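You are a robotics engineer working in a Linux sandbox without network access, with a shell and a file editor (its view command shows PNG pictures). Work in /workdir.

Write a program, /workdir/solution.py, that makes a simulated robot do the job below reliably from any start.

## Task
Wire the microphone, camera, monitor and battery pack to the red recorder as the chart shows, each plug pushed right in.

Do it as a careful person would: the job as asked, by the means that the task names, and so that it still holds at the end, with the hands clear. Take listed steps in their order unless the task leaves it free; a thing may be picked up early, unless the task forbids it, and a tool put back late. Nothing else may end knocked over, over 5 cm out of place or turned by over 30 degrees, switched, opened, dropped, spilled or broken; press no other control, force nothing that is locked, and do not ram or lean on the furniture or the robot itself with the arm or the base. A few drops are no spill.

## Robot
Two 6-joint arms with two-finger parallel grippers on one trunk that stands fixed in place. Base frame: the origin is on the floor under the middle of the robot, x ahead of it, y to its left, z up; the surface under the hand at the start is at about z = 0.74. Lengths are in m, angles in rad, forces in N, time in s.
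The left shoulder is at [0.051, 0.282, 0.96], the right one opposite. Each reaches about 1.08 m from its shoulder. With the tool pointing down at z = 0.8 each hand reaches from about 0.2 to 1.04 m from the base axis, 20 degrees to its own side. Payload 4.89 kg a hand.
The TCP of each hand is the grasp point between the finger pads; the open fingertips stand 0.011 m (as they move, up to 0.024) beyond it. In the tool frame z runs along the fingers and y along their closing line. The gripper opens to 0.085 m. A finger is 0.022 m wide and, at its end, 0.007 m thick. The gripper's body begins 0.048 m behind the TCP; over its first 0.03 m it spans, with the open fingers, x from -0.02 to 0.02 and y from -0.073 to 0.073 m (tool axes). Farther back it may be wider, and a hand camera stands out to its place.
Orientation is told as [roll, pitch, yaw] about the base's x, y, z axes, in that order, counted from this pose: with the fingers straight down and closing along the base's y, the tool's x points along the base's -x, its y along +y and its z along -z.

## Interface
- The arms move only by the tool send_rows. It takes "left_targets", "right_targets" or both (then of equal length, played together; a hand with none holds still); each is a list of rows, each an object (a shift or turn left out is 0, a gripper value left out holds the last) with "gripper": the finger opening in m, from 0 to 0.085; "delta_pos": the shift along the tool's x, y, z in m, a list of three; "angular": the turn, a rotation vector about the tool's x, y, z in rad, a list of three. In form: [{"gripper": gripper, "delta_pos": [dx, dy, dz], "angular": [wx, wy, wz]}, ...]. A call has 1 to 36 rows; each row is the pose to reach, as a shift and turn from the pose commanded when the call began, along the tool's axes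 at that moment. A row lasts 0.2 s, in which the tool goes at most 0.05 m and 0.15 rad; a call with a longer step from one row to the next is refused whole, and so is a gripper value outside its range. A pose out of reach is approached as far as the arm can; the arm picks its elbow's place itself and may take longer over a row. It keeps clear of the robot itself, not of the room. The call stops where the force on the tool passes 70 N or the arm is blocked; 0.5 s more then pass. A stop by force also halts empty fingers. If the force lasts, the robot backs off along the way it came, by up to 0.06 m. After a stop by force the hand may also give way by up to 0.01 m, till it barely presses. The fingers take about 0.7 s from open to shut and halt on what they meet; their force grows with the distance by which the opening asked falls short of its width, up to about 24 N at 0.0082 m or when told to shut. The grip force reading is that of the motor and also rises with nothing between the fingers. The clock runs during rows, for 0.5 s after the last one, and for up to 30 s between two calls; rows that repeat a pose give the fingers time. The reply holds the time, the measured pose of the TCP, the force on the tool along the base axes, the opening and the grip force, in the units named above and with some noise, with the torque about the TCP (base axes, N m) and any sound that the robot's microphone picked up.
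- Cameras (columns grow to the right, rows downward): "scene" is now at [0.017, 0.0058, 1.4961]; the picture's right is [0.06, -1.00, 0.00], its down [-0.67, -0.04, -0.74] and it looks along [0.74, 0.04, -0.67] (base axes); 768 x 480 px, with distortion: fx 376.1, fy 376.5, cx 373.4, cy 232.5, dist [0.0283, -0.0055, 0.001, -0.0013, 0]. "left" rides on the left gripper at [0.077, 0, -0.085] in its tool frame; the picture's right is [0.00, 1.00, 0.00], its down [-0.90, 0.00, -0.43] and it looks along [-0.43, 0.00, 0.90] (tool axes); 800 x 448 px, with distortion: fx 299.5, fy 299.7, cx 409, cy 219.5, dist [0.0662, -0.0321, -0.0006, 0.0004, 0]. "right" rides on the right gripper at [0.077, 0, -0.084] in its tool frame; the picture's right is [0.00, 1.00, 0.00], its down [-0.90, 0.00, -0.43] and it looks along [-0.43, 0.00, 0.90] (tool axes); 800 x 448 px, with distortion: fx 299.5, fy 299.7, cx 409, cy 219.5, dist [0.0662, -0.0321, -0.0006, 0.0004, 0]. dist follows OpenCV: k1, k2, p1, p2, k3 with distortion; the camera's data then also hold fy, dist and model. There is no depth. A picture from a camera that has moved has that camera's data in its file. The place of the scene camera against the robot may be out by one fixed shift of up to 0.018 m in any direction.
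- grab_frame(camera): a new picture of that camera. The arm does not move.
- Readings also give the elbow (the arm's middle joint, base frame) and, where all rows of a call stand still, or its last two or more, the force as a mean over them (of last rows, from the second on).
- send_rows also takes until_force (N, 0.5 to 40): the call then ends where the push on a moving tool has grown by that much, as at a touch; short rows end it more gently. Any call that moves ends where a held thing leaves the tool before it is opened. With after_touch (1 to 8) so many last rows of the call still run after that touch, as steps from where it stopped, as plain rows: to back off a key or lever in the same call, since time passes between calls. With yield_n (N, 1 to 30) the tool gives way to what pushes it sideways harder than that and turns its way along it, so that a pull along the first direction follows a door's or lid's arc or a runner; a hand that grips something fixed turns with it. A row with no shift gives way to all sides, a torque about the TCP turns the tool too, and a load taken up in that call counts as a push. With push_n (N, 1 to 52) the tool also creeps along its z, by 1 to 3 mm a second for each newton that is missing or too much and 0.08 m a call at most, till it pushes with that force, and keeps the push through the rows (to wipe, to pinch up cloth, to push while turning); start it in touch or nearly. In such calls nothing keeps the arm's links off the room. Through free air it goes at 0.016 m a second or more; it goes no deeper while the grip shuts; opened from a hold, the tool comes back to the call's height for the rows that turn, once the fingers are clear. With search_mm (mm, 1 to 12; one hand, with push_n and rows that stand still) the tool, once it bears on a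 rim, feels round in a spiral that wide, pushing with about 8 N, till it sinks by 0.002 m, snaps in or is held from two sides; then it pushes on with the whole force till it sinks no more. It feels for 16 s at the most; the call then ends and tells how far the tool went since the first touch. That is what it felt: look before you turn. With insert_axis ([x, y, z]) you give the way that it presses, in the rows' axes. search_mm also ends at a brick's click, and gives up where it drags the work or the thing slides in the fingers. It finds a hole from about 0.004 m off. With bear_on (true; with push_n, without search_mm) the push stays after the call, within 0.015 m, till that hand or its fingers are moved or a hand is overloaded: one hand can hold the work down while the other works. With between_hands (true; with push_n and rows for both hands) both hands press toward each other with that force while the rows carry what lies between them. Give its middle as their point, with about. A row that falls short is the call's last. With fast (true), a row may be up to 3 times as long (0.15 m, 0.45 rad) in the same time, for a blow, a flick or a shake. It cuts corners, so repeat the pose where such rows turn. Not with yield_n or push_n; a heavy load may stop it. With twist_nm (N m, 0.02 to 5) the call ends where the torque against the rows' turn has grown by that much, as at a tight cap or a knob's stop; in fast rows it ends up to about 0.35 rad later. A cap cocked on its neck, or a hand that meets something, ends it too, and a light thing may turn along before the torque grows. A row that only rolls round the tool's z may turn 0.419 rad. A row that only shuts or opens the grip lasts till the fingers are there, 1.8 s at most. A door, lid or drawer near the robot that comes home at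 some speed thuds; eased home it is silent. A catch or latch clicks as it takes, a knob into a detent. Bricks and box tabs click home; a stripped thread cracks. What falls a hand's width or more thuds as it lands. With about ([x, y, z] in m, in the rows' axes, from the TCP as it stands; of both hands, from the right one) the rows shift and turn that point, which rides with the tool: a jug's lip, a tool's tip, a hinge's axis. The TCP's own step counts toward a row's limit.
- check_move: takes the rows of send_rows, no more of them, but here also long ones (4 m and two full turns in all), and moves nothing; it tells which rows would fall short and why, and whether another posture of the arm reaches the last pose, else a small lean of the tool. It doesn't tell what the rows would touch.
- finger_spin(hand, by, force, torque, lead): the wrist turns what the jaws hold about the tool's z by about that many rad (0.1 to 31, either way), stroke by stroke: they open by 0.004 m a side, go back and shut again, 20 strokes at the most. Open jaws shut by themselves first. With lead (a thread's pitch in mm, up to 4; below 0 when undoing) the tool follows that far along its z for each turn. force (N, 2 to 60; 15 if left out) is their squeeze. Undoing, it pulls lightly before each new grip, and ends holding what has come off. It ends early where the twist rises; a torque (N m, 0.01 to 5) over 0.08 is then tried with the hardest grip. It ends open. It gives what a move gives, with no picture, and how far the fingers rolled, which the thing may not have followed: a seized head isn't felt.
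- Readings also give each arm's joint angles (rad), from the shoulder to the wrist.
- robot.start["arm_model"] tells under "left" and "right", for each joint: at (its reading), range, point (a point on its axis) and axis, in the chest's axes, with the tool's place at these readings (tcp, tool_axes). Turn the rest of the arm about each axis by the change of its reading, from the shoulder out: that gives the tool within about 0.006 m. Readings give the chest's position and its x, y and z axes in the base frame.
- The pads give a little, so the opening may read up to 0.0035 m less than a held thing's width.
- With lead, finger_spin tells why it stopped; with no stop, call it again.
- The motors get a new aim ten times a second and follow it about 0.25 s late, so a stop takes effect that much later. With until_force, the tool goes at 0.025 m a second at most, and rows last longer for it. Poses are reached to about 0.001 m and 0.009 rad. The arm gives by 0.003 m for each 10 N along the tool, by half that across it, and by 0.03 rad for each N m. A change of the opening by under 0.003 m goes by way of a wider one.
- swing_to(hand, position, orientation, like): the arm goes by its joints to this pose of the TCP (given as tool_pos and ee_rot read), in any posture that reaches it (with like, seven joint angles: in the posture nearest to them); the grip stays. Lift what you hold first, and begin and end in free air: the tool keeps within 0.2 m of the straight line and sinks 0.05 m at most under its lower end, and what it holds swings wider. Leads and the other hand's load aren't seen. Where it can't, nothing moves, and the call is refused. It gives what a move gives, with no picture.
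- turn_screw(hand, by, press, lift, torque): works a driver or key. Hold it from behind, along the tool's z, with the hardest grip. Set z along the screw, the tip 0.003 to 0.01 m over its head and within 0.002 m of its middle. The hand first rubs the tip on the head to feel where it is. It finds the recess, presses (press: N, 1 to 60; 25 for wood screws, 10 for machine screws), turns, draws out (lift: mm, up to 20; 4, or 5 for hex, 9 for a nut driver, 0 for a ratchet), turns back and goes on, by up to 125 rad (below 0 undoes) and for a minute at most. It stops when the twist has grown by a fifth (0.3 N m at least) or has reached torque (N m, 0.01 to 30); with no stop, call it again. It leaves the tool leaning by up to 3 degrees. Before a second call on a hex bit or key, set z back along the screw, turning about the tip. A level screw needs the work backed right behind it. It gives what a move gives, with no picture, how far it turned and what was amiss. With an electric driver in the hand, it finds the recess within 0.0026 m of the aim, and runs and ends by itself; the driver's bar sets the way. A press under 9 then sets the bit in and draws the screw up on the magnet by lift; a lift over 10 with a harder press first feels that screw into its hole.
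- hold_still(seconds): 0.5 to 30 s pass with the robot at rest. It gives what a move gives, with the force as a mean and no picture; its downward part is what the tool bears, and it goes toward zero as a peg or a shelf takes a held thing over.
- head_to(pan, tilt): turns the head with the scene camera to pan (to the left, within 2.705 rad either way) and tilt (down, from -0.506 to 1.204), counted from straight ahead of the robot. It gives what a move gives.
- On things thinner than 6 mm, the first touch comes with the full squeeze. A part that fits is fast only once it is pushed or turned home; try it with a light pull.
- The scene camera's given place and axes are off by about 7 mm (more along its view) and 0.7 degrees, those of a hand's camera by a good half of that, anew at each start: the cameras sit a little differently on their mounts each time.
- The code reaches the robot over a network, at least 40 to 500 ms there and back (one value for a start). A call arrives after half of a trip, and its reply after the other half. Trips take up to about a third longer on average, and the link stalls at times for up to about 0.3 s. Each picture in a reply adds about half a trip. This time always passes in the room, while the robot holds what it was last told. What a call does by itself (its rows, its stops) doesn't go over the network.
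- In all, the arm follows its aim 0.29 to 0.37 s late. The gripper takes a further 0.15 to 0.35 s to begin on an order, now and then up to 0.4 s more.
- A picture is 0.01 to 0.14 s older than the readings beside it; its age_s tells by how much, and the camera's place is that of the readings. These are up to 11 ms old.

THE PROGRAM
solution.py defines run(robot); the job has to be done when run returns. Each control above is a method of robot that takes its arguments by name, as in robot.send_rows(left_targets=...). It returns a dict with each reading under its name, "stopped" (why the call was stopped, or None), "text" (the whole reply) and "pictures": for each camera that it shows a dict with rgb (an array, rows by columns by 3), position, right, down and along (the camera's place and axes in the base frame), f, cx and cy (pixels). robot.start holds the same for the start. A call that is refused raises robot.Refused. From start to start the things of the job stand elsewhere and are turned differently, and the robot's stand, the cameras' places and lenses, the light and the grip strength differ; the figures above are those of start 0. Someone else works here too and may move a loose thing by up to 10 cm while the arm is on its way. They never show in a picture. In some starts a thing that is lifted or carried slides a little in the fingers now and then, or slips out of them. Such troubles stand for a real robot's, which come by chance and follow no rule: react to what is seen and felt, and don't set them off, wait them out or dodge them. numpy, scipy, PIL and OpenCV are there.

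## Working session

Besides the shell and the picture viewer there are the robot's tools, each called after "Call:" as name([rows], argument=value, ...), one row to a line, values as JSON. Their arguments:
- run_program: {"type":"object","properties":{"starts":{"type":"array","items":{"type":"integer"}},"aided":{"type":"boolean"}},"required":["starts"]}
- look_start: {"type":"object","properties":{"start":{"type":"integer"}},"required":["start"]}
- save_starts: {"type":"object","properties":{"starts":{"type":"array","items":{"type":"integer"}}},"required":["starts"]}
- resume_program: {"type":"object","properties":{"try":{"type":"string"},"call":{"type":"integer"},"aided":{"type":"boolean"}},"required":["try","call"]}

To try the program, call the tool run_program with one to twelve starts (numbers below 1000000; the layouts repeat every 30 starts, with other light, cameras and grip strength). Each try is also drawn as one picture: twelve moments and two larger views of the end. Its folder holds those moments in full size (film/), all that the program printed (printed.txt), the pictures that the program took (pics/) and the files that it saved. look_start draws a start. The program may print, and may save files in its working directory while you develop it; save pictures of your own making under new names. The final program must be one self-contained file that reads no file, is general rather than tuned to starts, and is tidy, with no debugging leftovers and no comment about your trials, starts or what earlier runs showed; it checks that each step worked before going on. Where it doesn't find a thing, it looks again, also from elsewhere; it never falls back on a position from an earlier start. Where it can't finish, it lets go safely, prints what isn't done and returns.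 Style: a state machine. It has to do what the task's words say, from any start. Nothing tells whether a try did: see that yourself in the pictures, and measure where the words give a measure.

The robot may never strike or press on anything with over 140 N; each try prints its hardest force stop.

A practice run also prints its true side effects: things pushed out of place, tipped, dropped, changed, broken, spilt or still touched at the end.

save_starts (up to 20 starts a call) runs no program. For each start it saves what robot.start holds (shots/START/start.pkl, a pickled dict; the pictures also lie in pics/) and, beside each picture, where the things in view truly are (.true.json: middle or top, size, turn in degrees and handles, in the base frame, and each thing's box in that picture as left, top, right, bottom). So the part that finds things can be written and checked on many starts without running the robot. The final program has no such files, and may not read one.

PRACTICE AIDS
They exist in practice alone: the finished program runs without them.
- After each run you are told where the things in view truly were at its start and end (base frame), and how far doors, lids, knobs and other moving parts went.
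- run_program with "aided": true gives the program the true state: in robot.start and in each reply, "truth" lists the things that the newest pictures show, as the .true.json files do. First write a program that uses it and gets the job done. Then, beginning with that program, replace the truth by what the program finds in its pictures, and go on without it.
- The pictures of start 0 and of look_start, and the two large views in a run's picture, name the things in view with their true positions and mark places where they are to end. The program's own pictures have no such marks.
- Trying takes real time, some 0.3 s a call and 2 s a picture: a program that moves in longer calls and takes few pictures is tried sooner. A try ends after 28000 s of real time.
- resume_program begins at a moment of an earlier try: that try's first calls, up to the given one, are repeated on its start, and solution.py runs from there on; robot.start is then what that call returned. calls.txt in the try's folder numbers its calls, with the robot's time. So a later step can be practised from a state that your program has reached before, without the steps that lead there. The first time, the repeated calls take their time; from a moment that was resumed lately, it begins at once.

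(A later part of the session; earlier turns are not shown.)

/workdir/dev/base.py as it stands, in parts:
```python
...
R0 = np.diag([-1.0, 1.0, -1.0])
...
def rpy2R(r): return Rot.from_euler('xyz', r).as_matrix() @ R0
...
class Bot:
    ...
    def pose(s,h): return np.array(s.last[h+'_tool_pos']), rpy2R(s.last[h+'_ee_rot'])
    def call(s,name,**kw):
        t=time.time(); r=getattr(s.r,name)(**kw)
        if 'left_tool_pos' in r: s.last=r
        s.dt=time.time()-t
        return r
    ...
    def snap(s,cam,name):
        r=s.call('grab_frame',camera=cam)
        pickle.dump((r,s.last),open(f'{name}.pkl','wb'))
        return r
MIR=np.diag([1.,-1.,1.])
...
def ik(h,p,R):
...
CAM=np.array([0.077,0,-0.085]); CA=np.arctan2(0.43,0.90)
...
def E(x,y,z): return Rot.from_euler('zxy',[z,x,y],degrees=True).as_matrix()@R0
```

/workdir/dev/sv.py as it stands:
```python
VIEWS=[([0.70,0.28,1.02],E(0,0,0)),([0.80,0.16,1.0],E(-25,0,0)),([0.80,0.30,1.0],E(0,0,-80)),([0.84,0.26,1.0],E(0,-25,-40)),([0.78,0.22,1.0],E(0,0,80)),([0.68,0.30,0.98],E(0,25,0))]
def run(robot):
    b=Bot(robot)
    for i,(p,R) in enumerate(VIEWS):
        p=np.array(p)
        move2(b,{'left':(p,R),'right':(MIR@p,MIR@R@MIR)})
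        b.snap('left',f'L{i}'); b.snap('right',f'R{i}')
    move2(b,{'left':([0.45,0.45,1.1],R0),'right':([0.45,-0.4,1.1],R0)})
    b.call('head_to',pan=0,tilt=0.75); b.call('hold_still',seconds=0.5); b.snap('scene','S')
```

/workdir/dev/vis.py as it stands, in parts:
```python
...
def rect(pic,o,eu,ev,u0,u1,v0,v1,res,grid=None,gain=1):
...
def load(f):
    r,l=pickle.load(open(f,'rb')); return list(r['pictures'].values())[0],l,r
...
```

Call:
run_program(starts=[0,3,8,11,20,22], aided=true)

```text
start 0: the program ran to its end; ended at 25 s after 22 calls; force stops 0; side effects: none; picture: runs/006_start0/film.png
truly, at the start (base frame, m): red lead middle [0.925, -0.005, 0.743]; red plug middle [0.925, 0.255, 0.746], turned 0.0 degrees; red plug middle [0.925, -0.265, 0.746], turned 0.0 degrees; blue lead middle [0.804, 0.003, 0.743]; blue plug middle [0.789, 0.225, 0.746], turned 4.0 degrees; blue plug middle [0.82, -0.219, 0.746], turned 4.0 degrees; white lead middle [0.855, -0.005, 0.743]; white plug middle [0.855, 0.223, 0.746], turned 0.0 degrees; white plug middle [0.855, -0.233, 0.746], turned 0.0 degrees; yellow lead middle [0.891, -0.006, 0.743]; yellow plug middle [0.893, 0.252, 0.746], turned 0.0 degrees; yellow plug middle [0.89, -0.263, 0.746], turned 0.0 degrees; camera middle [0.676, 0.225, 0.781], turned -109.0 degrees; battery pack middle [0.721, -0.269, 0.771], turned -97.0 degrees; microphone middle [0.815, 0.376, 0.82], turned -97.0 degrees; recorder middle [0.734, -0.029, 0.768], turned -99.0 degrees
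truly, at the end (base frame, m): red lead middle [0.925, -0.005, 0.743]; red plug middle [0.925, 0.255, 0.746], turned 0.0 degrees; red plug middle [0.925, -0.265, 0.746], turned 0.0 degrees; blue lead middle [0.804, 0.003, 0.743]; blue plug middle [0.789, 0.225, 0.746], turned 4.0 degrees; blue plug middle [0.82, -0.219, 0.746], turned 4.0 degrees; white lead middle [0.855, -0.005, 0.743]; white plug middle [0.855, 0.223, 0.746], turned 0.0 degrees; white plug middle [0.855, -0.233, 0.746], turned 0.0 degrees; yellow lead middle [0.891, -0.006, 0.743]; yellow plug middle [0.893, 0.252, 0.746], turned 0.0 degrees; yellow plug middle [0.89, -0.263, 0.746], turned 0.0 degrees; thumb nut middle [0.715, 0.48, 0.753], turned -90.0 degrees; battery pack middle [0.721, -0.269, 0.771], turned -97.0 degrees; thumb nut middle [0.715, 0.54, 0.753], turned -90.0 degrees

start 3: the program ran to its end; ended at 23 s after 22 calls; force stops 0; side effects: none; picture: runs/006_start3/film.png
truly, at the start (base frame, m): red lead middle [0.933, -0.024, 0.743]; red plug middle [0.961, 0.234, 0.746], turned -6.0 degrees; red plug middle [0.904, -0.282, 0.746], turned -6.0 degrees; blue lead middle [0.82, -0.125, 0.743]; blue plug middle [0.82, 0.097, 0.746], turned 0.0 degrees; blue plug middle [0.82, -0.347, 0.746], turned 0.0 degrees; white lead middle [0.855, -0.105, 0.743]; white plug middle [0.855, 0.123, 0.746], turned 0.0 degrees; white plug middle [0.855, -0.333, 0.746], turned 0.0 degrees; yellow lead middle [0.89, -0.115, 0.743]; yellow plug middle [0.89, 0.142, 0.746], turned 0.0 degrees; yellow plug middle [0.89, -0.372, 0.746], turned 0.0 degrees; camera middle [0.721, 0.158, 0.781], turned -103.0 degrees; battery pack middle [0.72, -0.383, 0.771], turned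 -55.0 degrees; thumb nut middle [0.715, 0.38, 0.753], turned -90.0 degrees; microphone middle [0.873, 0.267, 0.82], turned -96.0 degrees
truly, at the end (base frame, m): red lead middle [0.933, -0.024, 0.743]; red plug middle [0.961, 0.234, 0.746], turned -6.0 degrees; red plug middle [0.904, -0.282, 0.746], turned -6.0 degrees; blue lead middle [0.82, -0.125, 0.743]; blue plug middle [0.82, 0.097, 0.746], turned 0.0 degrees; blue plug middle [0.82, -0.347, 0.746], turned 0.0 degrees; white lead middle [0.855, -0.105, 0.743]; white plug middle [0.855, 0.123, 0.746], turned 0.0 degrees; white plug middle [0.855, -0.333, 0.746], turned 0.0 degrees; yellow lead middle [0.89, -0.115, 0.743]; yellow plug middle [0.89, 0.142, 0.746], turned 0.0 degrees; yellow plug middle [0.89, -0.372, 0.746], turned 0.0 degrees; battery pack middle [0.72, -0.383, 0.771], turned -55.0 degrees; thumb nut middle [0.715, 0.44, 0.753], turned -90.0 degrees; thumb nut middle [0.715, 0.38, 0.753], turned -90.0 degrees
STOP right None [ 0.6977 -0.2766  1.0211] [ 0.7  -0.28  1.02]
STOP right None [ 0.8053 -0.3036  0.9979] [ 0.8 -0.3  1. ]
STOP right None [ 0.8363 -0.2612  1.0016] [ 0.84 -0.26  1.  ]

start 8: the program ran to its end; ended at 26 s after 22 calls; force stops 0; side effects: none; picture: runs/006_start8/film.png
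truly, at the start (base frame, m): red lead middle [0.981, -0.112, 0.743]; red plug middle [1.004, 0.147, 0.746], turned -5.0 degrees; red plug middle [0.957, -0.371, 0.746], turned -5.0 degrees; blue lead middle [0.876, -0.173, 0.743]; blue plug middle [0.922, 0.044, 0.746], turned -9.0 degrees; blue plug middle [0.825, -0.39, 0.747], turned -13.0 degrees; white lead middle [0.929, -0.106, 0.743]; white plug middle [0.939, 0.121, 0.746], turned 1.0 degrees; white plug middle [0.917, -0.333, 0.746], turned -3.0 degrees; yellow lead middle [0.979, 0.049, 0.744]; yellow plug middle [0.976, 0.307, 0.746], turned 0.0 degrees; yellow plug middle [0.993, -0.207, 0.747], turned 8.0 degrees; camera middle [0.768, 0.13, 0.781], turned -85.0 degrees; microphone middle [0.844, 0.27, 0.82], turned -107.0 degrees; thumb nut middle [0.815, 0.43, 0.753], turned -90.0 degrees; white spacer middle [0.88, 0.43, 0.757], turned -90.0 degrees
truly, at the end (base frame, m): red lead middle [0.981, -0.112, 0.743]; red plug middle [1.004, 0.147, 0.746], turned -5.0 degrees; red plug middle [0.957, -0.371, 0.746], turned -5.0 degrees; blue lead middle [0.876, -0.173, 0.743]; blue plug middle [0.922, 0.044, 0.746], turned -9.0 degrees; blue plug middle [0.825, -0.39, 0.747], turned -13.0 degrees; white lead middle [0.929, -0.106, 0.743]; white plug middle [0.939, 0.121, 0.746], turned 1.0 degrees; white plug middle [0.917, -0.333, 0.746], turned -3.0 degrees; yellow lead middle [0.979, 0.049, 0.744]; yellow plug middle [0.976, 0.307, 0.746], turned 0.0 degrees; yellow plug middle [0.993, -0.207, 0.747], turned 8.0 degrees

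start 11: the program ran to its end; ended at 24 s after 22 calls; force stops 0; side effects: none; picture: runs/006_start11/film.png
truly, at the start (base frame, m): red lead middle [1.068, -0.08, 0.745]; red plug middle [1.052, 0.18, 0.746], turned 5.0 degrees; red plug middle [1.085, -0.339, 0.746], turned 4.0 degrees; blue lead middle [0.906, -0.026, 0.743]; blue plug middle [0.918, 0.196, 0.746], turned -3.0 degrees; blue plug middle [0.894, -0.248, 0.746], turned -3.0 degrees; white lead middle [0.949, -0.028, 0.743]; white plug middle [0.952, 0.2, 0.746], turned -1.0 degrees; white plug middle [0.945, -0.255, 0.746], turned -1.0 degrees; yellow lead middle [0.99, -0.067, 0.743]; yellow plug middle [0.992, 0.191, 0.746], turned 0.0 degrees; yellow plug middle [0.989, -0.324, 0.746], turned 0.0 degrees; battery pack middle [0.794, -0.275, 0.771], turned -117.0 degrees; camera middle [0.785, 0.139, 0.781], turned -72.0 degrees; recorder middle [0.831, -0.089, 0.767], turned -98.0 degrees
truly, at the end (base frame, m): red plug middle [1.052, 0.18, 0.746], turned 5.0 degrees; red plug middle [1.085, -0.339, 0.746], turned 4.0 degrees; blue lead middle [0.906, -0.026, 0.743]; blue plug middle [0.918, 0.196, 0.746], turned -3.0 degrees; blue plug middle [0.894, -0.248, 0.746], turned -3.0 degrees; white lead middle [0.949, -0.028, 0.743]; white plug middle [0.952, 0.2, 0.746], turned -1.0 degrees; white plug middle [0.945, -0.255, 0.746], turned -1.0 degrees; yellow lead middle [0.99, -0.067, 0.743]; yellow plug middle [0.992, 0.191, 0.746], turned 0.0 degrees; yellow plug middle [0.989, -0.324, 0.746], turned 0.0 degrees

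start 20: the program ran to its end; ended at 26 s after 22 calls; force stops 0; side effects: none; picture: runs/006_start20/film.png
truly, at the start (base frame, m): red lead middle [0.925, -0.005, 0.743]; red plug middle [0.925, 0.255, 0.746], turned 0.0 degrees; red plug middle [0.925, -0.265, 0.746], turned 0.0 degrees; blue lead middle [0.8, 0.012, 0.743]; blue plug middle [0.811, 0.234, 0.746], turned -3.0 degrees; blue plug middle [0.79, -0.211, 0.746], turned -3.0 degrees; white lead middle [0.855, -0.005, 0.743]; white plug middle [0.855, 0.223, 0.746], turned 0.0 degrees; white plug middle [0.855, -0.233, 0.746], turned 0.0 degrees; yellow lead middle [0.89, -0.015, 0.743]; yellow plug middle [0.89, 0.242, 0.746], turned 0.0 degrees; yellow plug middle [0.89, -0.272, 0.746], turned 0.0 degrees; battery pack middle [0.688, -0.267, 0.771], turned -65.0 degrees; camera middle [0.663, 0.276, 0.781], turned -88.0 degrees; recorder middle [0.728, -0.02, 0.767], turned -95.0 degrees; monitor middle [0.881, -0.387, 0.795], turned -90.0 degrees
truly, at the end (base frame, m): red lead middle [0.925, -0.005, 0.743]; red plug middle [0.925, 0.255, 0.746], turned 0.0 degrees; red plug middle [0.925, -0.265, 0.746], turned 0.0 degrees; blue lead middle [0.8, 0.012, 0.743]; blue plug middle [0.811, 0.234, 0.746], turned -3.0 degrees; blue plug middle [0.79, -0.211, 0.746], turned -3.0 degrees; white lead middle [0.855, -0.005, 0.743]; white plug middle [0.855, 0.223, 0.746], turned 0.0 degrees; white plug middle [0.855, -0.233, 0.746], turned 0.0 degrees; yellow lead middle [0.89, -0.015, 0.743]; yellow plug middle [0.89, 0.242, 0.746], turned 0.0 degrees; yellow plug middle [0.89, -0.272, 0.746], turned 0.0 degrees; battery pack middle [0.688, -0.267, 0.771], turned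 -65.0 degrees; camera middle [0.663, 0.276, 0.781], turned -88.0 degrees; thumb nut middle [0.715, 0.48, 0.753], turned -90.0 degrees; thumb nut middle [0.715, 0.54, 0.753], turned -90.0 degrees

start 22: the program ran to its end; ended at 35 s after 22 calls; force stops 0; side effects: none; picture: runs/006_start22/film.png
truly, at the start (base frame, m): red lead middle [0.974, 0.059, 0.743]; red plug middle [0.984, 0.318, 0.746], turned -2.0 degrees; red plug middle [0.963, -0.201, 0.746], turned -2.0 degrees; blue lead middle [0.856, -0.009, 0.743]; blue plug middle [0.855, 0.213, 0.746], turned 0.0 degrees; blue plug middle [0.857, -0.232, 0.746], turned 0.0 degrees; white lead middle [0.898, -0.031, 0.743]; white plug middle [0.898, 0.197, 0.746], turned 0.0 degrees; white plug middle [0.898, -0.259, 0.746], turned 0.0 degrees; yellow lead middle [0.94, -0.015, 0.743]; yellow plug middle [0.94, 0.242, 0.746], turned 0.0 degrees; yellow plug middle [0.94, -0.272, 0.746], turned 0.0 degrees; microphone middle [0.841, 0.322, 0.82], turned -70.0 degrees; thumb nut middle [0.765, 0.48, 0.753], turned -90.0 degrees; white spacer middle [0.83, 0.48, 0.757], turned -90.0 degrees; camera middle [0.728, 0.173, 0.781], turned -81.0 degrees
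truly, at the end (base frame, m): red lead middle [0.974, 0.059, 0.743]; red plug middle [0.984, 0.318, 0.746], turned -2.0 degrees; red plug middle [0.963, -0.201, 0.746], turned -2.0 degrees; blue lead middle [0.856, -0.009, 0.743]; blue plug middle [0.855, 0.213, 0.746], turned 0.0 degrees; blue plug middle [0.857, -0.232, 0.746], turned 0.0 degrees; white lead middle [0.898, -0.031, 0.743]; white plug middle [0.898, 0.197, 0.746], turned 0.0 degrees; white plug middle [0.898, -0.259, 0.746], turned 0.0 degrees; yellow lead middle [0.94, -0.015, 0.743]; yellow plug middle [0.94, 0.242, 0.746], turned 0.0 degrees; yellow plug middle [0.94, -0.272, 0.746], turned 0.0 degrees
STOP right None [ 0.4516 -0.3976  1.0967] [0.45, -0.4, 1.1]
```

```bash
cd /workdir; ls runs; cat runs/*start3/printed.txt
```

```text
002_start1
004_start0
005_start11
006_start0
006_start11
006_start20
006_start22
006_start3
006_start8
STOP right None [ 0.6977 -0.2766  1.0211] [ 0.7  -0.28  1.02]
STOP right None [ 0.8053 -0.3036  0.9979] [ 0.8 -0.3  1. ]
STOP right None [ 0.8363 -0.2612  1.0016] [ 0.84 -0.26  1.  ]
```

```bash
cd /workdir; cat > dev/t2.py <<'E'
import sys; sys.path.insert(0,'dev')
from vis import *
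exec(open('dev/base.py').read()); exec(open('dev/sv.py').read())
np.set_printoptions(precision=2,suppress=True,linewidth=160)
for s in (0,3,22):
  for h in ('left','right'):
    for i,(p,R) in enumerate(VIEWS):
        p=np.array(p)
        if h=='right': p=MIR@p; R=MIR@R@MIR
        pic,l,r=load(f'runs/006_start{s}/{h[0].upper()}{i}.pkl')
        pm=np.array(l[h+'_tool_pos']); Rm=rpy2R(l[h+'_ee_rot'])
        C=np.column_stack([pic['right'],pic['down'],pic['along']])
        print(s,h,i,'err',(pm-p)*1e3,Rot.from_matrix(Rm@R.T).as_rotvec()*1e3,'mount',Rm.T@(pic['position']-pm)*1e3,Rot.from_matrix(Rm.T@C).as_rotvec()*1e3,'dq',(np.array(l[h+'_joint angles'])-ik(h,pm,Rm))*1e3)
print(l['left_ee_rot'],r['text'])
E
python3 dev/t2.py
```

```text
0 left 0 err [-0.6  0.2  0.2] [0. 0. 0.] mount [ 77.4  -0.4 -84.1] [-348.24 -350.58 1543.45] dq [-0.06  1.23  0.   -0.21 -0.98  0.2  -0.06]
0 left 1 err [0.6 1.3 0.4] [ 0.33 -0.   -3.  ] mount [ 77.51   0.01 -83.74] [-347.39 -350.98 1543.05] dq [-0.28 -1.1   0.    0.67  0.86 -0.97 -0.09]
0 left 2 err [-0.2  0.6 -0.1] [ 2.32 -1.62 -1.74] mount [ 76.47  -0.22 -84.05] [-349.23 -349.51 1544.32] dq [ 0.02 -0.66  0.   -1.   -0.33  0.92  0.02]
0 left 3 err [-0.2 -0.3  0. ] [ 1.7  -0.65  0.49] mount [ 77.04  -0.51 -84.14] [-347.9  -349.83 1543.39] dq [-1.28  0.85  0.   -0.79 -1.56  0.83 -0.18]
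0 left 4 err [ 0.   0.3 -0.3] [-0.69 -3.94  1.74] mount [ 77.57   0.34 -84.2 ] [-348.23 -348.16 1544.45] dq [ 0.86 -0.31  0.   -2.19 -1.49  0.53  0.86]
0 left 5 err [ 0.3  0.6 -0.5] [-1.82  3.66  4.85] mount [ 76.97  -0.33 -83.91] [-348.46 -348.81 1545.23] dq [ 0.46  1.61  0.   -2.1  -0.51  1.77 -1.2 ]
0 right 0 err [-0.3  0.5  2.2] [0. 0. 0.] mount [ 77.   -1.2 -84.1] [-348.15 -350.41 1542.94] dq [-0.15 -0.72  0.   -0.04 -0.76  0.2  -0.15]
0 right 1 err [ 1.8  0.3 -1.5] [-3.34  3.    2.  ] mount [ 77.    -1.   -84.93] [-348.01 -350.27 1544.24] dq [-0.23 -0.59  0.   -0.23 -1.26  0.07  0.6 ]
0 right 2 err [-0.7 -0.1  0.4] [-1.62  2.32 -1.27] mount [ 77.95   0.06 -84.24] [-347.75 -349.76 1544.67] dq [-0.44  0.37  0.    0.9   1.56 -1.46  1.55]
0 right 3 err [-0.8  0.4  0. ] [2.47 4.59 3.77] mount [ 77.98  -0.93 -84.31] [-346.22 -350.1  1542.99] dq [-0.42  0.61  0.    0.67  0.69  0.38  1.53]
0 right 4 err [ 0.2 -0.5  0.5] [-1.97 -0.35  3.26] mount [ 75.78  -0.27 -83.95] [-350.51 -349.62 1542.53] dq [ 0.4  -0.83  0.   -0.   -0.01  0.21  0.4 ]
0 right 5 err [-0.4 -0.4  0.4] [ 0.    1.67 -4.  ] mount [ 76.7   -0.73 -84.55] [-349.1  -349.49 1544.04] dq [-0.46 -1.13  0.   -1.02 -0.2   0.19 -1.02]
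3 left 0 err [-0.6  0.4  1.3] [0. 0. 0.] mount [ 76.2   0.1 -84.1] [-348.13 -349.53 1543.06] dq [ 0.25 -0.06  0.   -1.33  0.61  0.2   0.25]
3 left 1 err [1.2 0.5 1.6] [ 3.33  2.   -1.  ] mount [ 76.49   0.34 -84.16] [-347.65 -349.95 1543.06] dq [-1.2  -0.25  0.    1.27  1.6   0.04 -1.37]
3 left 2 err [0.2 0.6 0.8] [-0.52  2.95 -1.74] mount [ 77.38   0.16 -83.9 ] [-349.18 -350.16 1541.91] dq [-1.09  0.23  0.    0.64 -0.17 -1.34  0.91]
3 left 3 err [-0.2  0.2 -0.2] [0.3  2.02 1.52] mount [ 76.64   0.24 -84.14] [-348.44 -349.17 1542.7 ] dq [-0.22 -0.56  0.   -1.28 -0.84  0.22  1.21]
3 left 4 err [-0.4  0.4  1.4] [ 1.45 -3.3   1.73] mount [ 76.43  -0.53 -84.25] [-348.09 -349.06 1543.79] dq [ 0.27 -0.23  0.    0.64  0.26  0.46 -1.73]
3 left 5 err [-0.2  0.2 -0.6] [-1.82 -2.33 -4.16] mount [ 76.24   0.06 -84.36] [-347.95 -349.34 1542.78] dq [ 0.68  0.34  0.   -0.89 -0.62 -1.17 -0.61]
3 right 0 err [-2.3  3.4  1.1] [0. 0. 0.] mount [ 76.4   1.6 -84.1] [-348.26 -349.47 1543.07] dq [-0.72 -0.19  0.   -1.5   0.31  0.2   1.28]
3 right 1 err [-0.6  1.  -2.4] [-3.34  5.    2.01] mount [ 77.05   1.05 -84.14] [-349.15 -350.16 1543.67] dq [ 0.75 -0.34  0.    0.66  1.41  0.12  1.47]
3 right 2 err [ 5.3 -3.6 -2.1] [-2.95  0.52 -0.26] mount [ 75.78  -0.14 -84.47] [-348.24 -347.76 1542.58] dq [-0.31 -0.04  0.   -0.21 -0.8   0.24 -0.31]
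3 right 3 err [-3.7 -1.2  1.6] [ 5.87  0.91 -1.21] mount [ 76.26   0.8  -84.2 ] [-347.78 -349.69 1542.98] dq [ 0.08 -0.8   0.    1.59  2.44  0.28  1.89]
3 right 4 err [ 1.2  1.8 -0.6] [-7.42  1.73  2.25] mount [ 77.71   0.43 -84.15] [-349.67 -349.76 1543.66] dq [ 0.69 -0.6   0.    1.93 -0.24 -0.02  1.67]
3 right 5 err [-0.7  0.5  0.7] [-4.53 -0.33 -0.89] mount [ 76.5    0.98 -84.39] [-348.9  -349.04 1543.78] dq [ 0.49  0.18  0.    0.68 -0.25 -0.91  1.13]
22 left 0 err [0.8 1.3 0.4] [0. 0. 0.] mount [ 77.5  -0.2 -84.5] [-347.07 -350.06 1542.02] dq [-0.33 -1.34  0.    0.97 -0.38  0.2  -0.33]
22 left 1 err [ 0.5 -0.3  0.7] [ 2.33 -0.   -4.  ] mount [ 77.34  -0.41 -84.57] [-348.2  -350.96 1540.77] dq [-0.01 -0.99  0.    2.29  1.85 -0.99  1.03]
22 left 2 err [ 0.4 -1.9  2. ] [0.98 0.17 0.26] mount [ 76.35  -0.04 -84.12] [-347.79 -349.8  1541.81] dq [ 0.04  0.62  0.   -1.63 -2.85  1.22  0.04]
22 left 3 err [-1.1  0.6  0.1] [ 0.99  1.37 -0.16] mount [ 77.03  -0.75 -84.38] [-349.44 -349.8  1540.5 ] dq [0.34 0.06 0.   0.96 2.36 0.5  1.54]
22 left 4 err [0.  1.  0.5] [ 2.95 -0.53 -3.26] mount [ 77.16   0.52 -84.13] [-347.71 -348.12 1543.51] dq [ 0.72 -0.03  0.   -0.34 -0.63  0.22 -1.28]
22 left 5 err [ 1.4  1.4 -0.1] [-2.72 -0.33 -0.73] mount [ 76.95  -0.42 -84.18] [-346.12 -349.71 1541.53] dq [-0.96 -0.16  0.   -1.32 -1.52  0.05  0.8 ]
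22 right 0 err [-0.2  1.1  1.3] [0. 0. 0.] mount [ 76.9  -0.6 -84.4] [-347.74 -350.08 1541.77] dq [-1.08  0.25  0.   -0.94 -0.69  0.2  -1.08]
22 right 1 err [-1.2  1.3 -0.7] [-5.33 -0.    1.  ] mount [ 76.54  -0.57 -85.23] [-347.14 -348.93 1541.48] dq [-0.33 -0.47  0.   -0.08 -1.33 -0.07 -0.78]
22 right 2 err [-1.3 -0.2  0.7] [ 0.35  1.97 -1.26] mount [ 77.55  -0.1  -84.4 ] [-347.46 -347.85 1543.56] dq [ 0.36 -0.48  0.    0.06 -1.44  0.52  0.36]
22 right 3 err [-0.3 -0.8  1.5] [ 1.03 -2.2  -0.17] mount [ 76.97  -0.77 -84.91] [-346.31 -347.05 1541.91] dq [ 0.23  0.61  0.   -2.01 -1.71  1.46  1.25]
22 right 4 err [0.5 0.  0.2] [-4.64  3.24  3.26] mount [ 76.03  -0.13 -84.5 ] [-349.93 -349.94 1540.99] dq [ 0.99  0.41  0.    0.37 -0.57 -1.12 -0.03]
22 right 5 err [ 0.7  1.5 -0.8] [-0.   -2.33 -3.  ] mount [ 76.64  -0.8  -84.51] [-347.73 -348.5  1544.07] dq [ 0.75  1.36  0.   -1.54 -1.22 -1.   -0.62]
[-0.003, 0.436, -0.002] taken
```

```bash
cd /workdir; cat dev/base.py > solution.py; cat >> solution.py <<'E'
def run(robot):
    b=Bot(robot); np.set_printoptions(precision=2,suppress=True,linewidth=160)
    h='right'
    def rep(tag):
        p,R=b.cmd[h]; pm,Rm=b.pose(h); print(tag,b.last['clock'],(pm-p)*1e3,Rot.from_matrix(Rm@R.T).as_rotvec()*1e3,b.last[h+'_ft_force'])
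    def go(p,R):
        p0,Ra=b.cmd[h]; p=np.array(p,float)
        n=max(1,int(np.ceil(np.linalg.norm(p-p0)/0.045)),int(np.ceil(Rot.from_matrix(Ra.T@R).magnitude()/0.14)))
        w=Rot.from_matrix(Ra.T@R).as_rotvec(); d=Ra.T@(p-p0)
        b.call('send_rows',right_targets=[dict(delta_pos=(d*i/n).tolist(),angular=(w*i/n).tolist()) for i in range(1,n+1)]); b.cmd[h]=(p,R); rep('go')
        for k in range(2): b.call('hold_still',seconds=0.5); rep('   hold')
        b.call('send_rows',right_targets=[{},{}]); rep('   still')
    b.call('hold_still',seconds=0.5); rep('start')
    go([0.7,-0.28,1.02],R0); go([0.8,-0.28,1.02],R0); go([0.7,-0.28,1.02],R0); go([0.6,-0.28,1.02],R0); go([0.7,-0.28,1.02],R0)
    go([0.7,-0.28,1.02],E(0,0,80)); go([0.7,-0.28,1.02],R0)
    go([0.701,-0.28,1.02],R0); go([0.702,-0.28,1.02],R0);go([0.702,-0.279,1.02],R0);go([0.702,-0.278,1.02],R0)
    go([0.7,-0.1,0.9],E(50,0,0))
    r=b.snap(h,'x'); pic=r['pictures'][h]; pm,Rm=b.pose(h); print(Rm.T@(pic['position']-pm))
    go([0.7,-0.28,1.02],R0)
    r=b.snap(h,'x'); pic=r['pictures'][h]; pm,Rm=b.pose(h); print(Rm.T@(pic['position']-pm)*1e3)
    print(b.last['text'])
E
```

```text
(no output)
```

Call:
run_program(starts=[3])

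```text
start 3: the program ran to its end; ended at 64 s after 55 calls; force stops 0; side effects: none; picture: runs/007_start3/film.png
truly, at the start (base frame, m): red lead middle [0.933, -0.024, 0.743]; red plug middle [0.961, 0.234, 0.746], turned -6.0 degrees; red plug middle [0.904, -0.282, 0.746], turned -6.0 degrees; blue lead middle [0.82, -0.125, 0.743]; blue plug middle [0.82, 0.097, 0.746], turned 0.0 degrees; blue plug middle [0.82, -0.347, 0.746], turned 0.0 degrees; white lead middle [0.855, -0.105, 0.743]; white plug middle [0.855, 0.123, 0.746], turned 0.0 degrees; white plug middle [0.855, -0.333, 0.746], turned 0.0 degrees; yellow lead middle [0.89, -0.115, 0.743]; yellow plug middle [0.89, 0.142, 0.746], turned 0.0 degrees; yellow plug middle [0.89, -0.372, 0.746], turned 0.0 degrees; camera middle [0.721, 0.158, 0.781], turned -103.0 degrees; battery pack middle [0.72, -0.383, 0.771], turned -55.0 degrees; thumb nut middle [0.715, 0.38, 0.753], turned -90.0 degrees; microphone middle [0.873, 0.267, 0.82], turned -96.0 degrees
truly, at the end (base frame, m): red lead middle [0.933, -0.024, 0.743]; red plug middle [0.961, 0.234, 0.746], turned -6.0 degrees; red plug middle [0.904, -0.282, 0.746], turned -6.0 degrees; blue lead middle [0.82, -0.125, 0.743]; blue plug middle [0.82, 0.097, 0.746], turned 0.0 degrees; blue plug middle [0.82, -0.347, 0.746], turned 0.0 degrees; white lead middle [0.855, -0.105, 0.743]; white plug middle [0.855, 0.123, 0.746], turned 0.0 degrees; white plug middle [0.855, -0.333, 0.746], turned 0.0 degrees; yellow lead middle [0.89, -0.115, 0.743]; yellow plug middle [0.89, 0.142, 0.746], turned 0.0 degrees; yellow plug middle [0.89, -0.372, 0.746], turned 0.0 degrees; battery pack middle [0.72, -0.383, 0.771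], turned -55.0 degrees; camera middle [0.721, 0.158, 0.781], turned -103.0 degrees; recorder middle [0.717, -0.106, 0.767], turned -85.0 degrees; thumb nut middle [0.715, 0.38, 0.753], turned -90.0 degrees
[-0.4, -0.9, -0.3]
   still 36.0 [ 0.  -0.1  0. ] [ 0. -2.  3.] [0.0, 0.6, -0.6]
go 36.9 [ 0.1 -0.3  0.1] [ 0. -2.  3.] [0.4, 0.3, -0.4]
   hold 37.9 [ 0.1 -0.3  0. ] [ 0. -2.  3.] [-0.4, 0.4, 0.2]
   hold 39.0 [ 0.2 -0.3  0.1] [ 0. -2.  3.] [0.5, -0.5, 0.1]
   still 40.1 [ 0.2 -0.3  0.1] [ 0. -2.  3.] [-0.7, -0.8, -0.2]
go 41.1 [ 0.  -0.3 -0.9] [ 0. -2.  3.] [0.1, -0.1, -1.0]
   hold 42.2 [-0.1 -0.3 -0.8] [ 0. -2.  3.] [0.2, 0.2, -1.2]
   hold 43.3 [-0.1 -0.3 -0.9] [ 0. -2.  3.] [-0.6, -0.2, -0.1]
   still 44.4 [-0.1 -0.3 -0.9] [ 0. -2.  3.] [0.4, -0.1, -0.1]
go 45.3 [-0.8  0.9 -0.7] [ 0. -2.  3.] [0.6, 0.9, 0.4]
   hold 46.4 [-0.6  0.6 -0.8] [ 0. -2.  3.] [-0.5, -0.4, -0.4]
   hold 47.5 [-0.6  0.6 -0.8] [ 0. -2.  3.] [0.4, -0.4, -0.9]
   still 48.6 [-0.6  0.6 -0.8] [ 0. -2.  3.] [-0.1, -0.7, -0.5]
go 49.5 [-0.7  0.6 -0.8] [ 0. -2.  3.] [-0.2, -0.3, 0.1]
   hold 50.5 [-0.7  0.6 -0.8] [ 0. -2.  3.] [0.1, 0.3, 0.8]
   hold 51.6 [-0.7  0.6 -0.8] [ 0. -2.  3.] [-0.5, 0.2, -0.1]
   still 52.7 [-0.7  0.6 -0.8] [ 0. -2.  3.] [-0.2, 0.4, 0.2]
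go 54.8 [-1.8 -0.5 -1.3] [-3.66  2.01 -4.  ] [0.3, 0.3, 0.0]
   hold 55.9 [-1.7 -0.6 -1.4] [ 0.34  2.   -3.  ] [0.1, 0.2, -0.9]
   hold 56.9 [-1.7 -0.6 -1.3] [ 0.34  2.   -3.  ] [0.8, 0.7, 0.8]
   still 58.0 [-1.7 -0.6 -1.3] [ 0.34  2.   -3.  ] [-0.7, 0.0, -0.2]
[ 0.08  0.   -0.08]
go 60.3 [-1.8 -0.7 -2.1] [ 6.99 -4.01 -2.99] [-0.9, 0.7, 0.1]
   hold 61.5 [-1.5 -0.7 -2.2] [ 3.99 -4.01 -3.99] [0.0, -0.5, 0.0]
   hold 62.6 [-1.6 -0.7 -2.2] [ 3.99 -4.01 -3.99] [0.1, 0.3, -1.5]
   still 63.7 [-1.6 -0.7 -2.2] [ 3.99 -4.01 -3.99] [-1.2, 0.5, -0.5]
[ 76.57   1.23 -84.4 ]
clock: 63.7
left_tool_pos: [0.6472, 0.1933, 1.0717]
left_ee_rot: [0.0, 0.0, 0.0]
left_ft_force: [0.7, -0.6, 0.4]
left_mean force: [0.1, -0.15, -0.2]
left_ft_torque: [0.0, -0.02, -0.02]
left_gripper_width: 0.0851
left_grasp_force: 0.0
left_joint angles: [0.154, 0.302, 0.0, 1.401, 1.703, 1.571, 0.154]
left_elbow: [0.1827, 0.3915, 1.3656]
right_tool_pos: [0.6984, -0.2807, 1.0178]
right_ee_rot: [0.004, -0.004, -0.004]
right_ft_force: [-1.2, 0.5, -0.5]
right_mean force: [0.09, 0.01, 0.2]
right_ft_torque: [0.04, -0.03, 0.0]
right_gripper_width: 0.0855
right_grasp_force: 0.1
right_joint angles: [0.007, 0.382, 0.0, 1.433, 1.819, 1.567, 0.01]
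right_elbow: [0.2195, -0.4118, 1.3539]
right joints allow a turn about the tool's z of: [2.967, -2.967]
chest position: [0.0, 0.0001, 0.96]
chest axes: [[1.0, 0.0, 0.0], [0.0, 1.0, 0.0], [0.0, 0.0, 1.0]]
head pan, tilt: [-0.127, 0.73]
```

```bash
cd /workdir; head -62 $(ls -d runs/* | tail -1)/printed.txt
```

```text
start 1.1 [0. 0. 0.] [0. 0. 0.] [0.5, 0.8, -0.1]
go 2.7 [0.  0.7 1.3] [0. 2. 0.] [-0.1, 0.0, -0.2]
   hold 3.8 [-0.2  0.8  1.7] [0. 0. 0.] [-0.3, 0.4, -0.3]
   hold 4.8 [-0.2  0.8  1.6] [0. 0. 0.] [0.6, 0.4, -0.2]
   still 6.0 [-0.2  0.8  1.6] [0. 0. 0.] [1.0, -0.2, -0.3]
go 7.3 [-1.6  1.9  0.6] [0. 4. 0.] [0.4, -0.1, -0.5]
   hold 8.3 [-1.3  1.5  0.6] [0. 0. 0.] [-0.7, -0.1, 0.0]
   hold 9.4 [-1.4  1.5  0.6] [0. 0. 0.] [0.5, -0.2, 0.3]
   still 10.5 [-1.3  1.5  0.6] [0. 0. 0.] [0.1, -0.6, -0.5]
go 11.8 [-0.7  0.   0.7] [ 0. -4.  0.] [-0.5, 0.4, 0.3]
   hold 12.9 [-0.6  0.2  0.6] [0. 0. 0.] [0.8, -1.5, 0.1]
   hold 13.9 [-0.6  0.2  0.6] [0. 0. 0.] [-0.8, 0.0, 0.4]
   still 15.0 [-0.6  0.2  0.6] [0. 0. 0.] [0.6, -0.5, -0.2]
go 16.3 [2.4 2.9 0.1] [ 0. -4.  0.] [0.5, -0.3, -0.1]
   hold 17.4 [2.5 3.  0. ] [0. 0. 0.] [-0.5, 0.4, -0.1]
   hold 18.4 [2.5 3.  0. ] [0. 0. 0.] [0.8, 0.3, 0.7]
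   still 19.6 [2.5 3.  0. ] [0. 0. 0.] [-0.2, 0.3, 0.8]
go 20.9 [-0.1  0.7  1.8] [0. 2. 0.] [0.8, 0.2, -0.5]
   hold 21.9 [-0.2  0.5  1.6] [0. 0. 0.] [0.3, 0.3, 0.7]
   hold 23.0 [-0.3  0.5  1.6] [0. 0. 0.] [-1.1, -0.8, -0.1]
   still 24.1 [-0.3  0.5  1.6] [0. 0. 0.] [-0.1, 0.0, 0.1]
go 26.8 [ 0.1  0.1 -0.2] [ 2.32  1.62 -0.26] [-1.6, 0.0, 0.5]
   hold 27.9 [0.1 0.1 0. ] [ 2.32  1.62 -1.26] [0.6, -0.2, 0.0]
   hold 28.9 [0.1 0.1 0. ] [ 2.32  1.62 -1.26] [0.2, 0.6, -0.8]
   still 30.0 [0.1 0.1 0. ] [ 2.32  1.62 -1.26] [-0.2, 0.1, -0.1]
go 32.8 [ 0.1 -0.1  0.1] [ 0. -2.  0.] [0.3, -0.5, 0.9]
   hold 33.8 [ 0.  -0.1  0. ] [ 0. -2.  3.] [-0.5, 0.7, -0.4]
   hold 34.9 [ 0.  -0.1  0. ] [ 0. -2.  3.] [-0.4, -0.9, -0.3]
   still 36.0 [ 0.  -0.1  0. ] [ 0. -2.  3.] [0.0, 0.6, -0.6]
go 36.9 [ 0.1 -0.3  0.1] [ 0. -2.  3.] [0.4, 0.3, -0.4]
   hold 37.9 [ 0.1 -0.3  0. ] [ 0. -2.  3.] [-0.4, 0.4, 0.2]
   hold 39.0 [ 0.2 -0.3  0.1] [ 0. -2.  3.] [0.5, -0.5, 0.1]
   still 40.1 [ 0.2 -0.3  0.1] [ 0. -2.  3.] [-0.7, -0.8, -0.2]
go 41.1 [ 0.  -0.3 -0.9] [ 0. -2.  3.] [0.1, -0.1, -1.0]
   hold 42.2 [-0.1 -0.3 -0.8] [ 0. -2.  3.] [0.2, 0.2, -1.2]
   hold 43.3 [-0.1 -0.3 -0.9] [ 0. -2.  3.] [-0.6, -0.2, -0.1]
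   still 44.4 [-0.1 -0.3 -0.9] [ 0. -2.  3.] [0.4, -0.1, -0.1]
go 45.3 [-0.8  0.9 -0.7] [ 0. -2.  3.] [0.6, 0.9, 0.4]
   hold 46.4 [-0.6  0.6 -0.8] [ 0. -2.  3.] [-0.5, -0.4, -0.4]
   hold 47.5 [-0.6  0.6 -0.8] [ 0. -2.  3.] [0.4, -0.4, -0.9]
   still 48.6 [-0.6  0.6 -0.8] [ 0. -2.  3.] [-0.1, -0.7, -0.5]
go 49.5 [-0.7  0.6 -0.8] [ 0. -2.  3.] [-0.2, -0.3, 0.1]
   hold 50.5 [-0.7  0.6 -0.8] [ 0. -2.  3.] [0.1, 0.3, 0.8]
   hold 51.6 [-0.7  0.6 -0.8] [ 0. -2.  3.] [-0.5, 0.2, -0.1]
   still 52.7 [-0.7  0.6 -0.8] [ 0. -2.  3.] [-0.2, 0.4, 0.2]
go 54.8 [-1.8 -0.5 -1.3] [-3.66  2.01 -4.  ] [0.3, 0.3, 0.0]
   hold 55.9 [-1.7 -0.6 -1.4] [ 0.34  2.   -3.  ] [0.1, 0.2, -0.9]
   hold 56.9 [-1.7 -0.6 -1.3] [ 0.34  2.   -3.  ] [0.8, 0.7, 0.8]
   still 58.0 [-1.7 -0.6 -1.3] [ 0.34  2.   -3.  ] [-0.7, 0.0, -0.2]
[ 0.08  0.   -0.08]
go 60.3 [-1.8 -0.7 -2.1] [ 6.99 -4.01 -2.99] [-0.9, 0.7, 0.1]
   hold 61.5 [-1.5 -0.7 -2.2] [ 3.99 -4.01 -3.99] [0.0, -0.5, 0.0]
   hold 62.6 [-1.6 -0.7 -2.2] [ 3.99 -4.01 -3.99] [0.1, 0.3, -1.5]
   still 63.7 [-1.6 -0.7 -2.2] [ 3.99 -4.01 -3.99] [-1.2, 0.5, -0.5]
[ 76.57   1.23 -84.4 ]
clock: 63.7
left_tool_pos: [0.6472, 0.1933, 1.0717]
left_ee_rot: [0.0, 0.0, 0.0]
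left_ft_force: [0.7, -0.6, 0.4]
left_mean force: [0.1, -0.15, -0.2]
left_ft_torque: [0.0, -0.02, -0.02]
left_gripper_width: 0.0851
```

```bash
cd /workdir; cat > dev/cal.py <<'E'
import sys,time; sys.path.insert(0,'dev')
from vis import *
from scipy.optimize import least_squares
exec(open('dev/base.py').read())
np.set_printoptions(precision=2,suppress=True,linewidth=160)
def feats(pic):
    g=cv2.cvtColor(pic['rgb'],cv2.COLOR_RGB2GRAY)
    g=cv2.createCLAHE(2.0,(8,4)).apply(g)
    k,d=cv2.SIFT_create(1500,contrastThreshold=0.02,enable_precise_upscale=True).detectAndCompute(g,None)
    uv=np.array([p.pt for p in k])
    K=np.array([[pic['f'],0,pic['cx']],[0,pic['fy'],pic['cy']],[0,0,1]])
    n=cv2.undistortPoints(uv.reshape(-1,1,2),K,np.asarray(pic['dist'],float)).reshape(-1,2)
    d=np.sqrt(d/d.sum(1,keepdims=True))
    return np.column_stack([n,np.ones(len(n))]),d
def calib(views,mode,intr=False,verbose=True):
    F=[feats(v[1]) for v in views]
    bf=cv2.BFMatcher()
    I=[];J=[];A=[];B=[]
    for i in range(len(views)):
        for j in range(i):
            for m,n in bf.knnMatch(F[i][1],F[j][1],k=2):
                if m.distance<0.75*n.distance: I.append(i);J.append(j);A.append(F[i][0][m.queryIdx]);B.append(F[j][0][m.trainIdx])
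    I,J,A,B=map(np.array,(I,J,A,B))
    def cams(x):
        P=[];C=[]
        for h,pic,p,R in views:
            k=0 if h=='left' else 6
            Cg=np.column_stack([pic['right'],pic['down'],pic['along']])
            if mode=='pic': P.append(pic['position']+R@x[k:k+3]+(x[12:15] if k else 0))
            else: P.append(p+R@(CAM+x[k:k+3])+(x[12:15] if k else 0))
            C.append(Cg@Rot.from_rotvec(x[k+3:k+6]).as_matrix())
        return np.array(P),np.array(C)
    def res(x,sel):
        P,C=cams(x)
        a0,b0=A[sel].copy(),B[sel].copy()
        if intr:
            for q in (a0,b0): q[:,:2]=q[:,:2]*(1+x[15])+x[16:18]
        a=np.einsum('nij,nj->ni',C[I[sel]],a0); b=np.einsum('nij,nj->ni',C[J[sel]],b0); t=P[J[sel]]-P[I[sel]]
        e=np.sum(np.cross(a,b)*t,1)
        ga=np.einsum('nji,nj->ni',C[I[sel]],np.cross(b,t))[:,:2]; gb=np.einsum('nji,nj->ni',C[J[sel]],np.cross(t,a))[:,:2]
        return 300*e/np.sqrt((ga**2).sum(1)+(gb**2).sum(1))
    x=np.zeros(18)
    P,C=cams(x); a=np.einsum('nij,nj->ni',C[I],A); b=np.einsum('nij,nj->ni',C[J],B); t=P[J]-P[I]
    n=np.cross(a,b); da=np.sum(np.cross(t,b)*n,1)/(n*n).sum(1); X=P[I]+a*da[:,None]
    ok=(da>0.15)&(X[:,2]<0.97)&(X[:,2]>-0.2)
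    for th in (12,3,1.2):
        sel=ok&(np.abs(res(x,slice(None)))<th)
        pr=np.array([.005]*3+[.01]*3+[.005]*3+[.01]*3+[.002]*3+[.02]*3)
        r=least_squares(lambda x:np.concatenate([res(x,sel),0.3*x/pr]),x,loss='soft_l1',f_scale=0.3,x_scale=pr); x=r.x
    e=res(x,sel); cov=np.linalg.inv(r.jac.T@r.jac)*0.3**2
    if verbose: print(mode,len(I),sel.sum(),'med',np.median(np.abs(e)).round(3),x[:(18 if intr else 15)]*1e3); 
    if verbose>1: print('    sd',np.sqrt(np.diag(cov))*1e3)
    return x,cams(x)
def getviews(s,d='006'):
    V=[]
    for h in ('left','right'):
        for i in range(6):
            pic,l,r=load(f'runs/{d}_start{s}/{h[0].upper()}{i}.pkl'); V.append((h,pic,np.array(l[h+'_tool_pos']),rpy2R(l[h+'_ee_rot'])))
    return V
if __name__=='__main__':
  for s in (0,3,8,11,20,22):
    V=getviews(s); t=time.time(); print(s)
    calib(V,'pic',verbose=2); calib(V,'tool'); calib(V,'pic',True)
E
python3 dev/cal.py
```

```text
0
pic 3918 1704 med 0.154 [-6.19  3.09  6.77 -1.33 -4.52  3.37  0.91  0.34 -1.95  3.5   0.1  -3.92 -0.9   1.11  1.03]
    sd [ 0.12  0.08  0.14  0.21  0.19  0.15  0.12  0.07  0.12  0.21  0.19  0.15  0.12  0.48  0.13 20.   20.   20.  ]
tool 3918 1704 med 0.164 [-5.88  3.28  7.45 -1.1  -4.5   2.67  0.98  0.34 -1.66  3.66  0.13 -4.66 -0.47 -0.65  1.14]
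pic 3918 1704 med 0.146 [-5.55  2.97  6.88  0.07 -5.03  3.62  1.5   0.22 -1.9   4.92 -0.13 -4.03 -0.96  1.19  1.01 -0.34  0.75  3.28]
3
pic 4012 1663 med 0.158 [-1.07 -1.01 -0.59 -2.78 -0.69 -4.32  4.81  2.62 -3.26  3.05 -6.69  1.03 -0.05 -2.24 -0.22]
    sd [ 0.16  0.08  0.16  0.23  0.17  0.17  0.13  0.08  0.14  0.17  0.19  0.16  0.14  0.52  0.15 20.   20.   20.  ]
tool 4012 1658 med 0.175 [-1.09 -0.97  0.97 -2.87 -1.27 -4.82  5.09  2.93 -3.02  3.34 -7.54  0.61  0.05 -3.09 -0.85]
pic 4012 1661 med 0.152 [-0.98 -1.19 -0.23 -1.38 -1.11 -4.16  4.95  2.47 -2.97  4.53 -6.98  1.04 -0.03 -2.06 -0.19  1.09  0.87  2.26]
8
pic 3340 1600 med 0.18 [ -1.05   3.11   0.01 -11.61   9.5    2.97   2.12   3.65  -1.65  -5.82   3.     4.63   1.19  -2.09  -0.43]
    sd [ 0.18  0.1   0.24  0.23  0.16  0.18  0.14  0.09  0.18  0.18  0.16  0.18  0.19  0.74  0.24 20.   20.   20.  ]
tool 3340 1597 med 0.189 [ -0.93   2.97   1.01 -11.47   9.66   2.38   2.08   3.61  -0.97  -5.38   3.15   4.61   0.54  -2.97  -0.47]
pic 3340 1602 med 0.182 [ -0.78   2.9    0.09 -10.89   8.23   3.16   2.52   3.51  -1.66  -4.96   1.96   4.92   1.12  -1.28  -0.25  -0.32   1.75   1.61]
11
pic 3289 1649 med 0.166 [ 5.17 -0.19 -0.79 -2.83 -3.82 -4.15 -0.58  1.9  -1.71  7.94 -2.01 -1.44 -0.5   0.66  0.29]
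    sd [ 0.16  0.08  0.19  0.23  0.14  0.17  0.18  0.09  0.19  0.21  0.15  0.18  0.18  0.73  0.21 20.   20.   20.  ]
tool 3289 1652 med 0.172 [ 4.98  0.08 -0.06 -2.66 -3.96 -4.49 -0.85  1.84 -1.89  8.59 -1.89 -1.78 -0.15  0.4  -0.09]
pic 3289 1648 med 0.168 [ 5.45 -0.32 -0.64 -1.94 -4.4  -4.02 -0.19  1.87 -1.54  8.81 -2.52 -1.42 -0.52  0.91  0.41 -0.18  0.81  1.59]
20
pic 3683 1629 med 0.168 [  1.87   1.87   1.08   4.15  -6.2   -0.05   2.66   0.21  -2.26  -3.99  -2.97 -11.84   0.25  -0.61   0.62]
    sd [ 0.12  0.08  0.14  0.2   0.19  0.15  0.13  0.08  0.13  0.2   0.21  0.15  0.13  0.52  0.13 20.   20.   20.  ]
tool 3683 1624 med 0.171 [  1.7    1.98   0.4    4.66  -5.88   0.28   2.17   0.44  -2.37  -3.77  -2.85 -12.41   0.03   0.46   1.14]
pic 3683 1634 med 0.154 [  2.37   1.29   1.23   5.21  -6.91   0.47   3.27  -0.36  -2.21  -2.93  -3.57 -11.72   0.21  -0.58   0.62  -0.33   2.43   2.63]
22
pic 4063 2004 med 0.156 [-2.89  0.32  3.25 -1.96  3.6  -2.53  5.13 -1.54 -1.69 -3.46  6.38 -3.84 -0.18 -0.55  0.14]
    sd [ 0.13  0.08  0.15  0.19  0.15  0.15  0.13  0.08  0.15  0.17  0.18  0.15  0.12  0.54  0.15 20.   20.   20.  ]
tool 4063 2004 med 0.175 [-3.17  0.18  2.84 -2.02  3.81 -2.03  4.04 -1.47 -1.05 -3.47  6.42 -4.02 -0.27  0.82  1.45]
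pic 4063 2009 med 0.154 [-2.56 -0.04  3.65 -1.08  2.36 -2.11  5.51 -1.85 -1.72 -2.31  5.22 -3.51 -0.33 -0.34  0.07  0.11  2.23  1.92]
```

```bash
cd /workdir; cat > dev/mkcal.py <<'E'
from cal import *
def calibrated(s,d='006'):
    V=getviews(s,d)
    for v in V: v[1]['cx']-=0.5; v[1]['cy']-=0.5
    x,(P,C)=calib(V,'pic')
    out=[]
    for v,p,c in zip(V,P,C):
        q=dict(v[1]); q['position']=p-x[12:15]/2; q['right'],q['down'],q['along']=c.T; q['hand']=v[0]; q['tool']=(v[2],v[3]); out.append(q)
    T={}
    for h in 'LR':
        for i in range(6):
            for t in load(f'runs/{d}_start{s}/{h}{i}.pkl')[2]['truth']: T[(t['name'],tuple(t['centre']))]=t
    return out,list(T.values())
if __name__=='__main__':
    pickle.dump({s:calibrated(s) for s in (0,3,8,11,20,22)},open('dev/cal6.pkl','wb'))
E
PYTHONPATH=dev python3 dev/mkcal.py >/dev/null
cat > dev/t3.py <<'E'
import sys; sys.path.insert(0,'dev')
from vis import *; from mont import mont
D=pickle.load(open('dev/cal6.pkl','rb'))
def axes(t):
    a=np.radians(t['yaw']); return np.array([np.cos(a),np.sin(a),0]),np.array([-np.sin(a),np.cos(a),0])
BOX={'recorder':(-.09,.09,-.04,.01,.77,.80),'camera':(-.035,.035,-.01,.04,.80,.83),'battery pack':(-.03,.03,-.04,.04,.79,.81),'microphone':(-.02,.02,-.045,.0,.755,.785),'monitor':(-.02,.02,-.05,-.01,.755,.785)}
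for name,(u0,u1,v0,v1,z0,z1) in BOX.items():
    out=[]
    for s,(V,T) in D.items():
        t=[t for t in T if t['name']==name]
        if not t: continue
        t=t[0]; eu,ev=axes(t); zs=np.arange(z0,z1,0.0005); sc=[]
        for z in zs:
            ims=[]
            for p in V:
                if np.linalg.norm(p['position'][:2]-t['centre'][:2])>0.3: continue
                g=rect(p,[*t['centre'][:2],z],eu,ev,u0,u1,v0,v1,0.0005).min(2).astype(np.float32); g=g-cv2.GaussianBlur(g,(0,0),3); ims.append(g.ravel()/(np.linalg.norm(g)+1e-6))
            ims=np.array(ims); sc.append((np.maximum(ims@ims.T,0)**2).sum())
        out.append(round(zs[np.argmax(sc)],4))
    print(name,out,t['size'])
E
python3 dev/t3.py
```

```text
Traceback (most recent call last):
  File "/workdir/dev/mkcal.py", line 1, in <module>
    from cal import *
  File "/workdir/dev/cal.py", line 2, in <module>
    from vis import *
  File "/workdir/dev/vis.py", line 1, in <module>
    import cv2,pickle,json,numpy as np
ModuleNotFoundError: No module named 'cv2'
Traceback (most recent call last):
  File "/workdir/dev/t3.py", line 3, in <module>
    D=pickle.load(open('dev/cal6.pkl','rb'))
                  ~~~~^^^^^^^^^^^^^^^^^^^^^
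FileNotFoundError: [Errno 2] No such file or directory: 'dev/cal6.pkl'
```

```bash
cd /workdir; python3 dev/mkcal.py >/dev/null; python3 dev/t3.py
```

```text
recorder [np.float64(0.7865), np.float64(0.784), np.float64(0.786), np.float64(0.786), np.float64(0.7845), np.float64(0.7855)] [0.2, 0.104, 0.054]
camera [np.float64(0.8195), np.float64(0.819), np.float64(0.82), np.float64(0.82), np.float64(0.8195), np.float64(0.819)] [0.116, 0.11, 0.082]
battery pack [np.float64(0.8025), np.float64(0.8), np.float64(0.8035), np.float64(0.802), np.float64(0.8005), np.float64(0.8015)] [0.08, 0.104, 0.062]
microphone [np.float64(0.768), np.float64(0.767), np.float64(0.768), np.float64(0.7685), np.float64(0.7675), np.float64(0.767)] [0.084, 0.11, 0.16]
monitor [np.float64(0.7685), np.float64(0.7665), np.float64(0.768)] [0.124, 0.11, 0.11]
```

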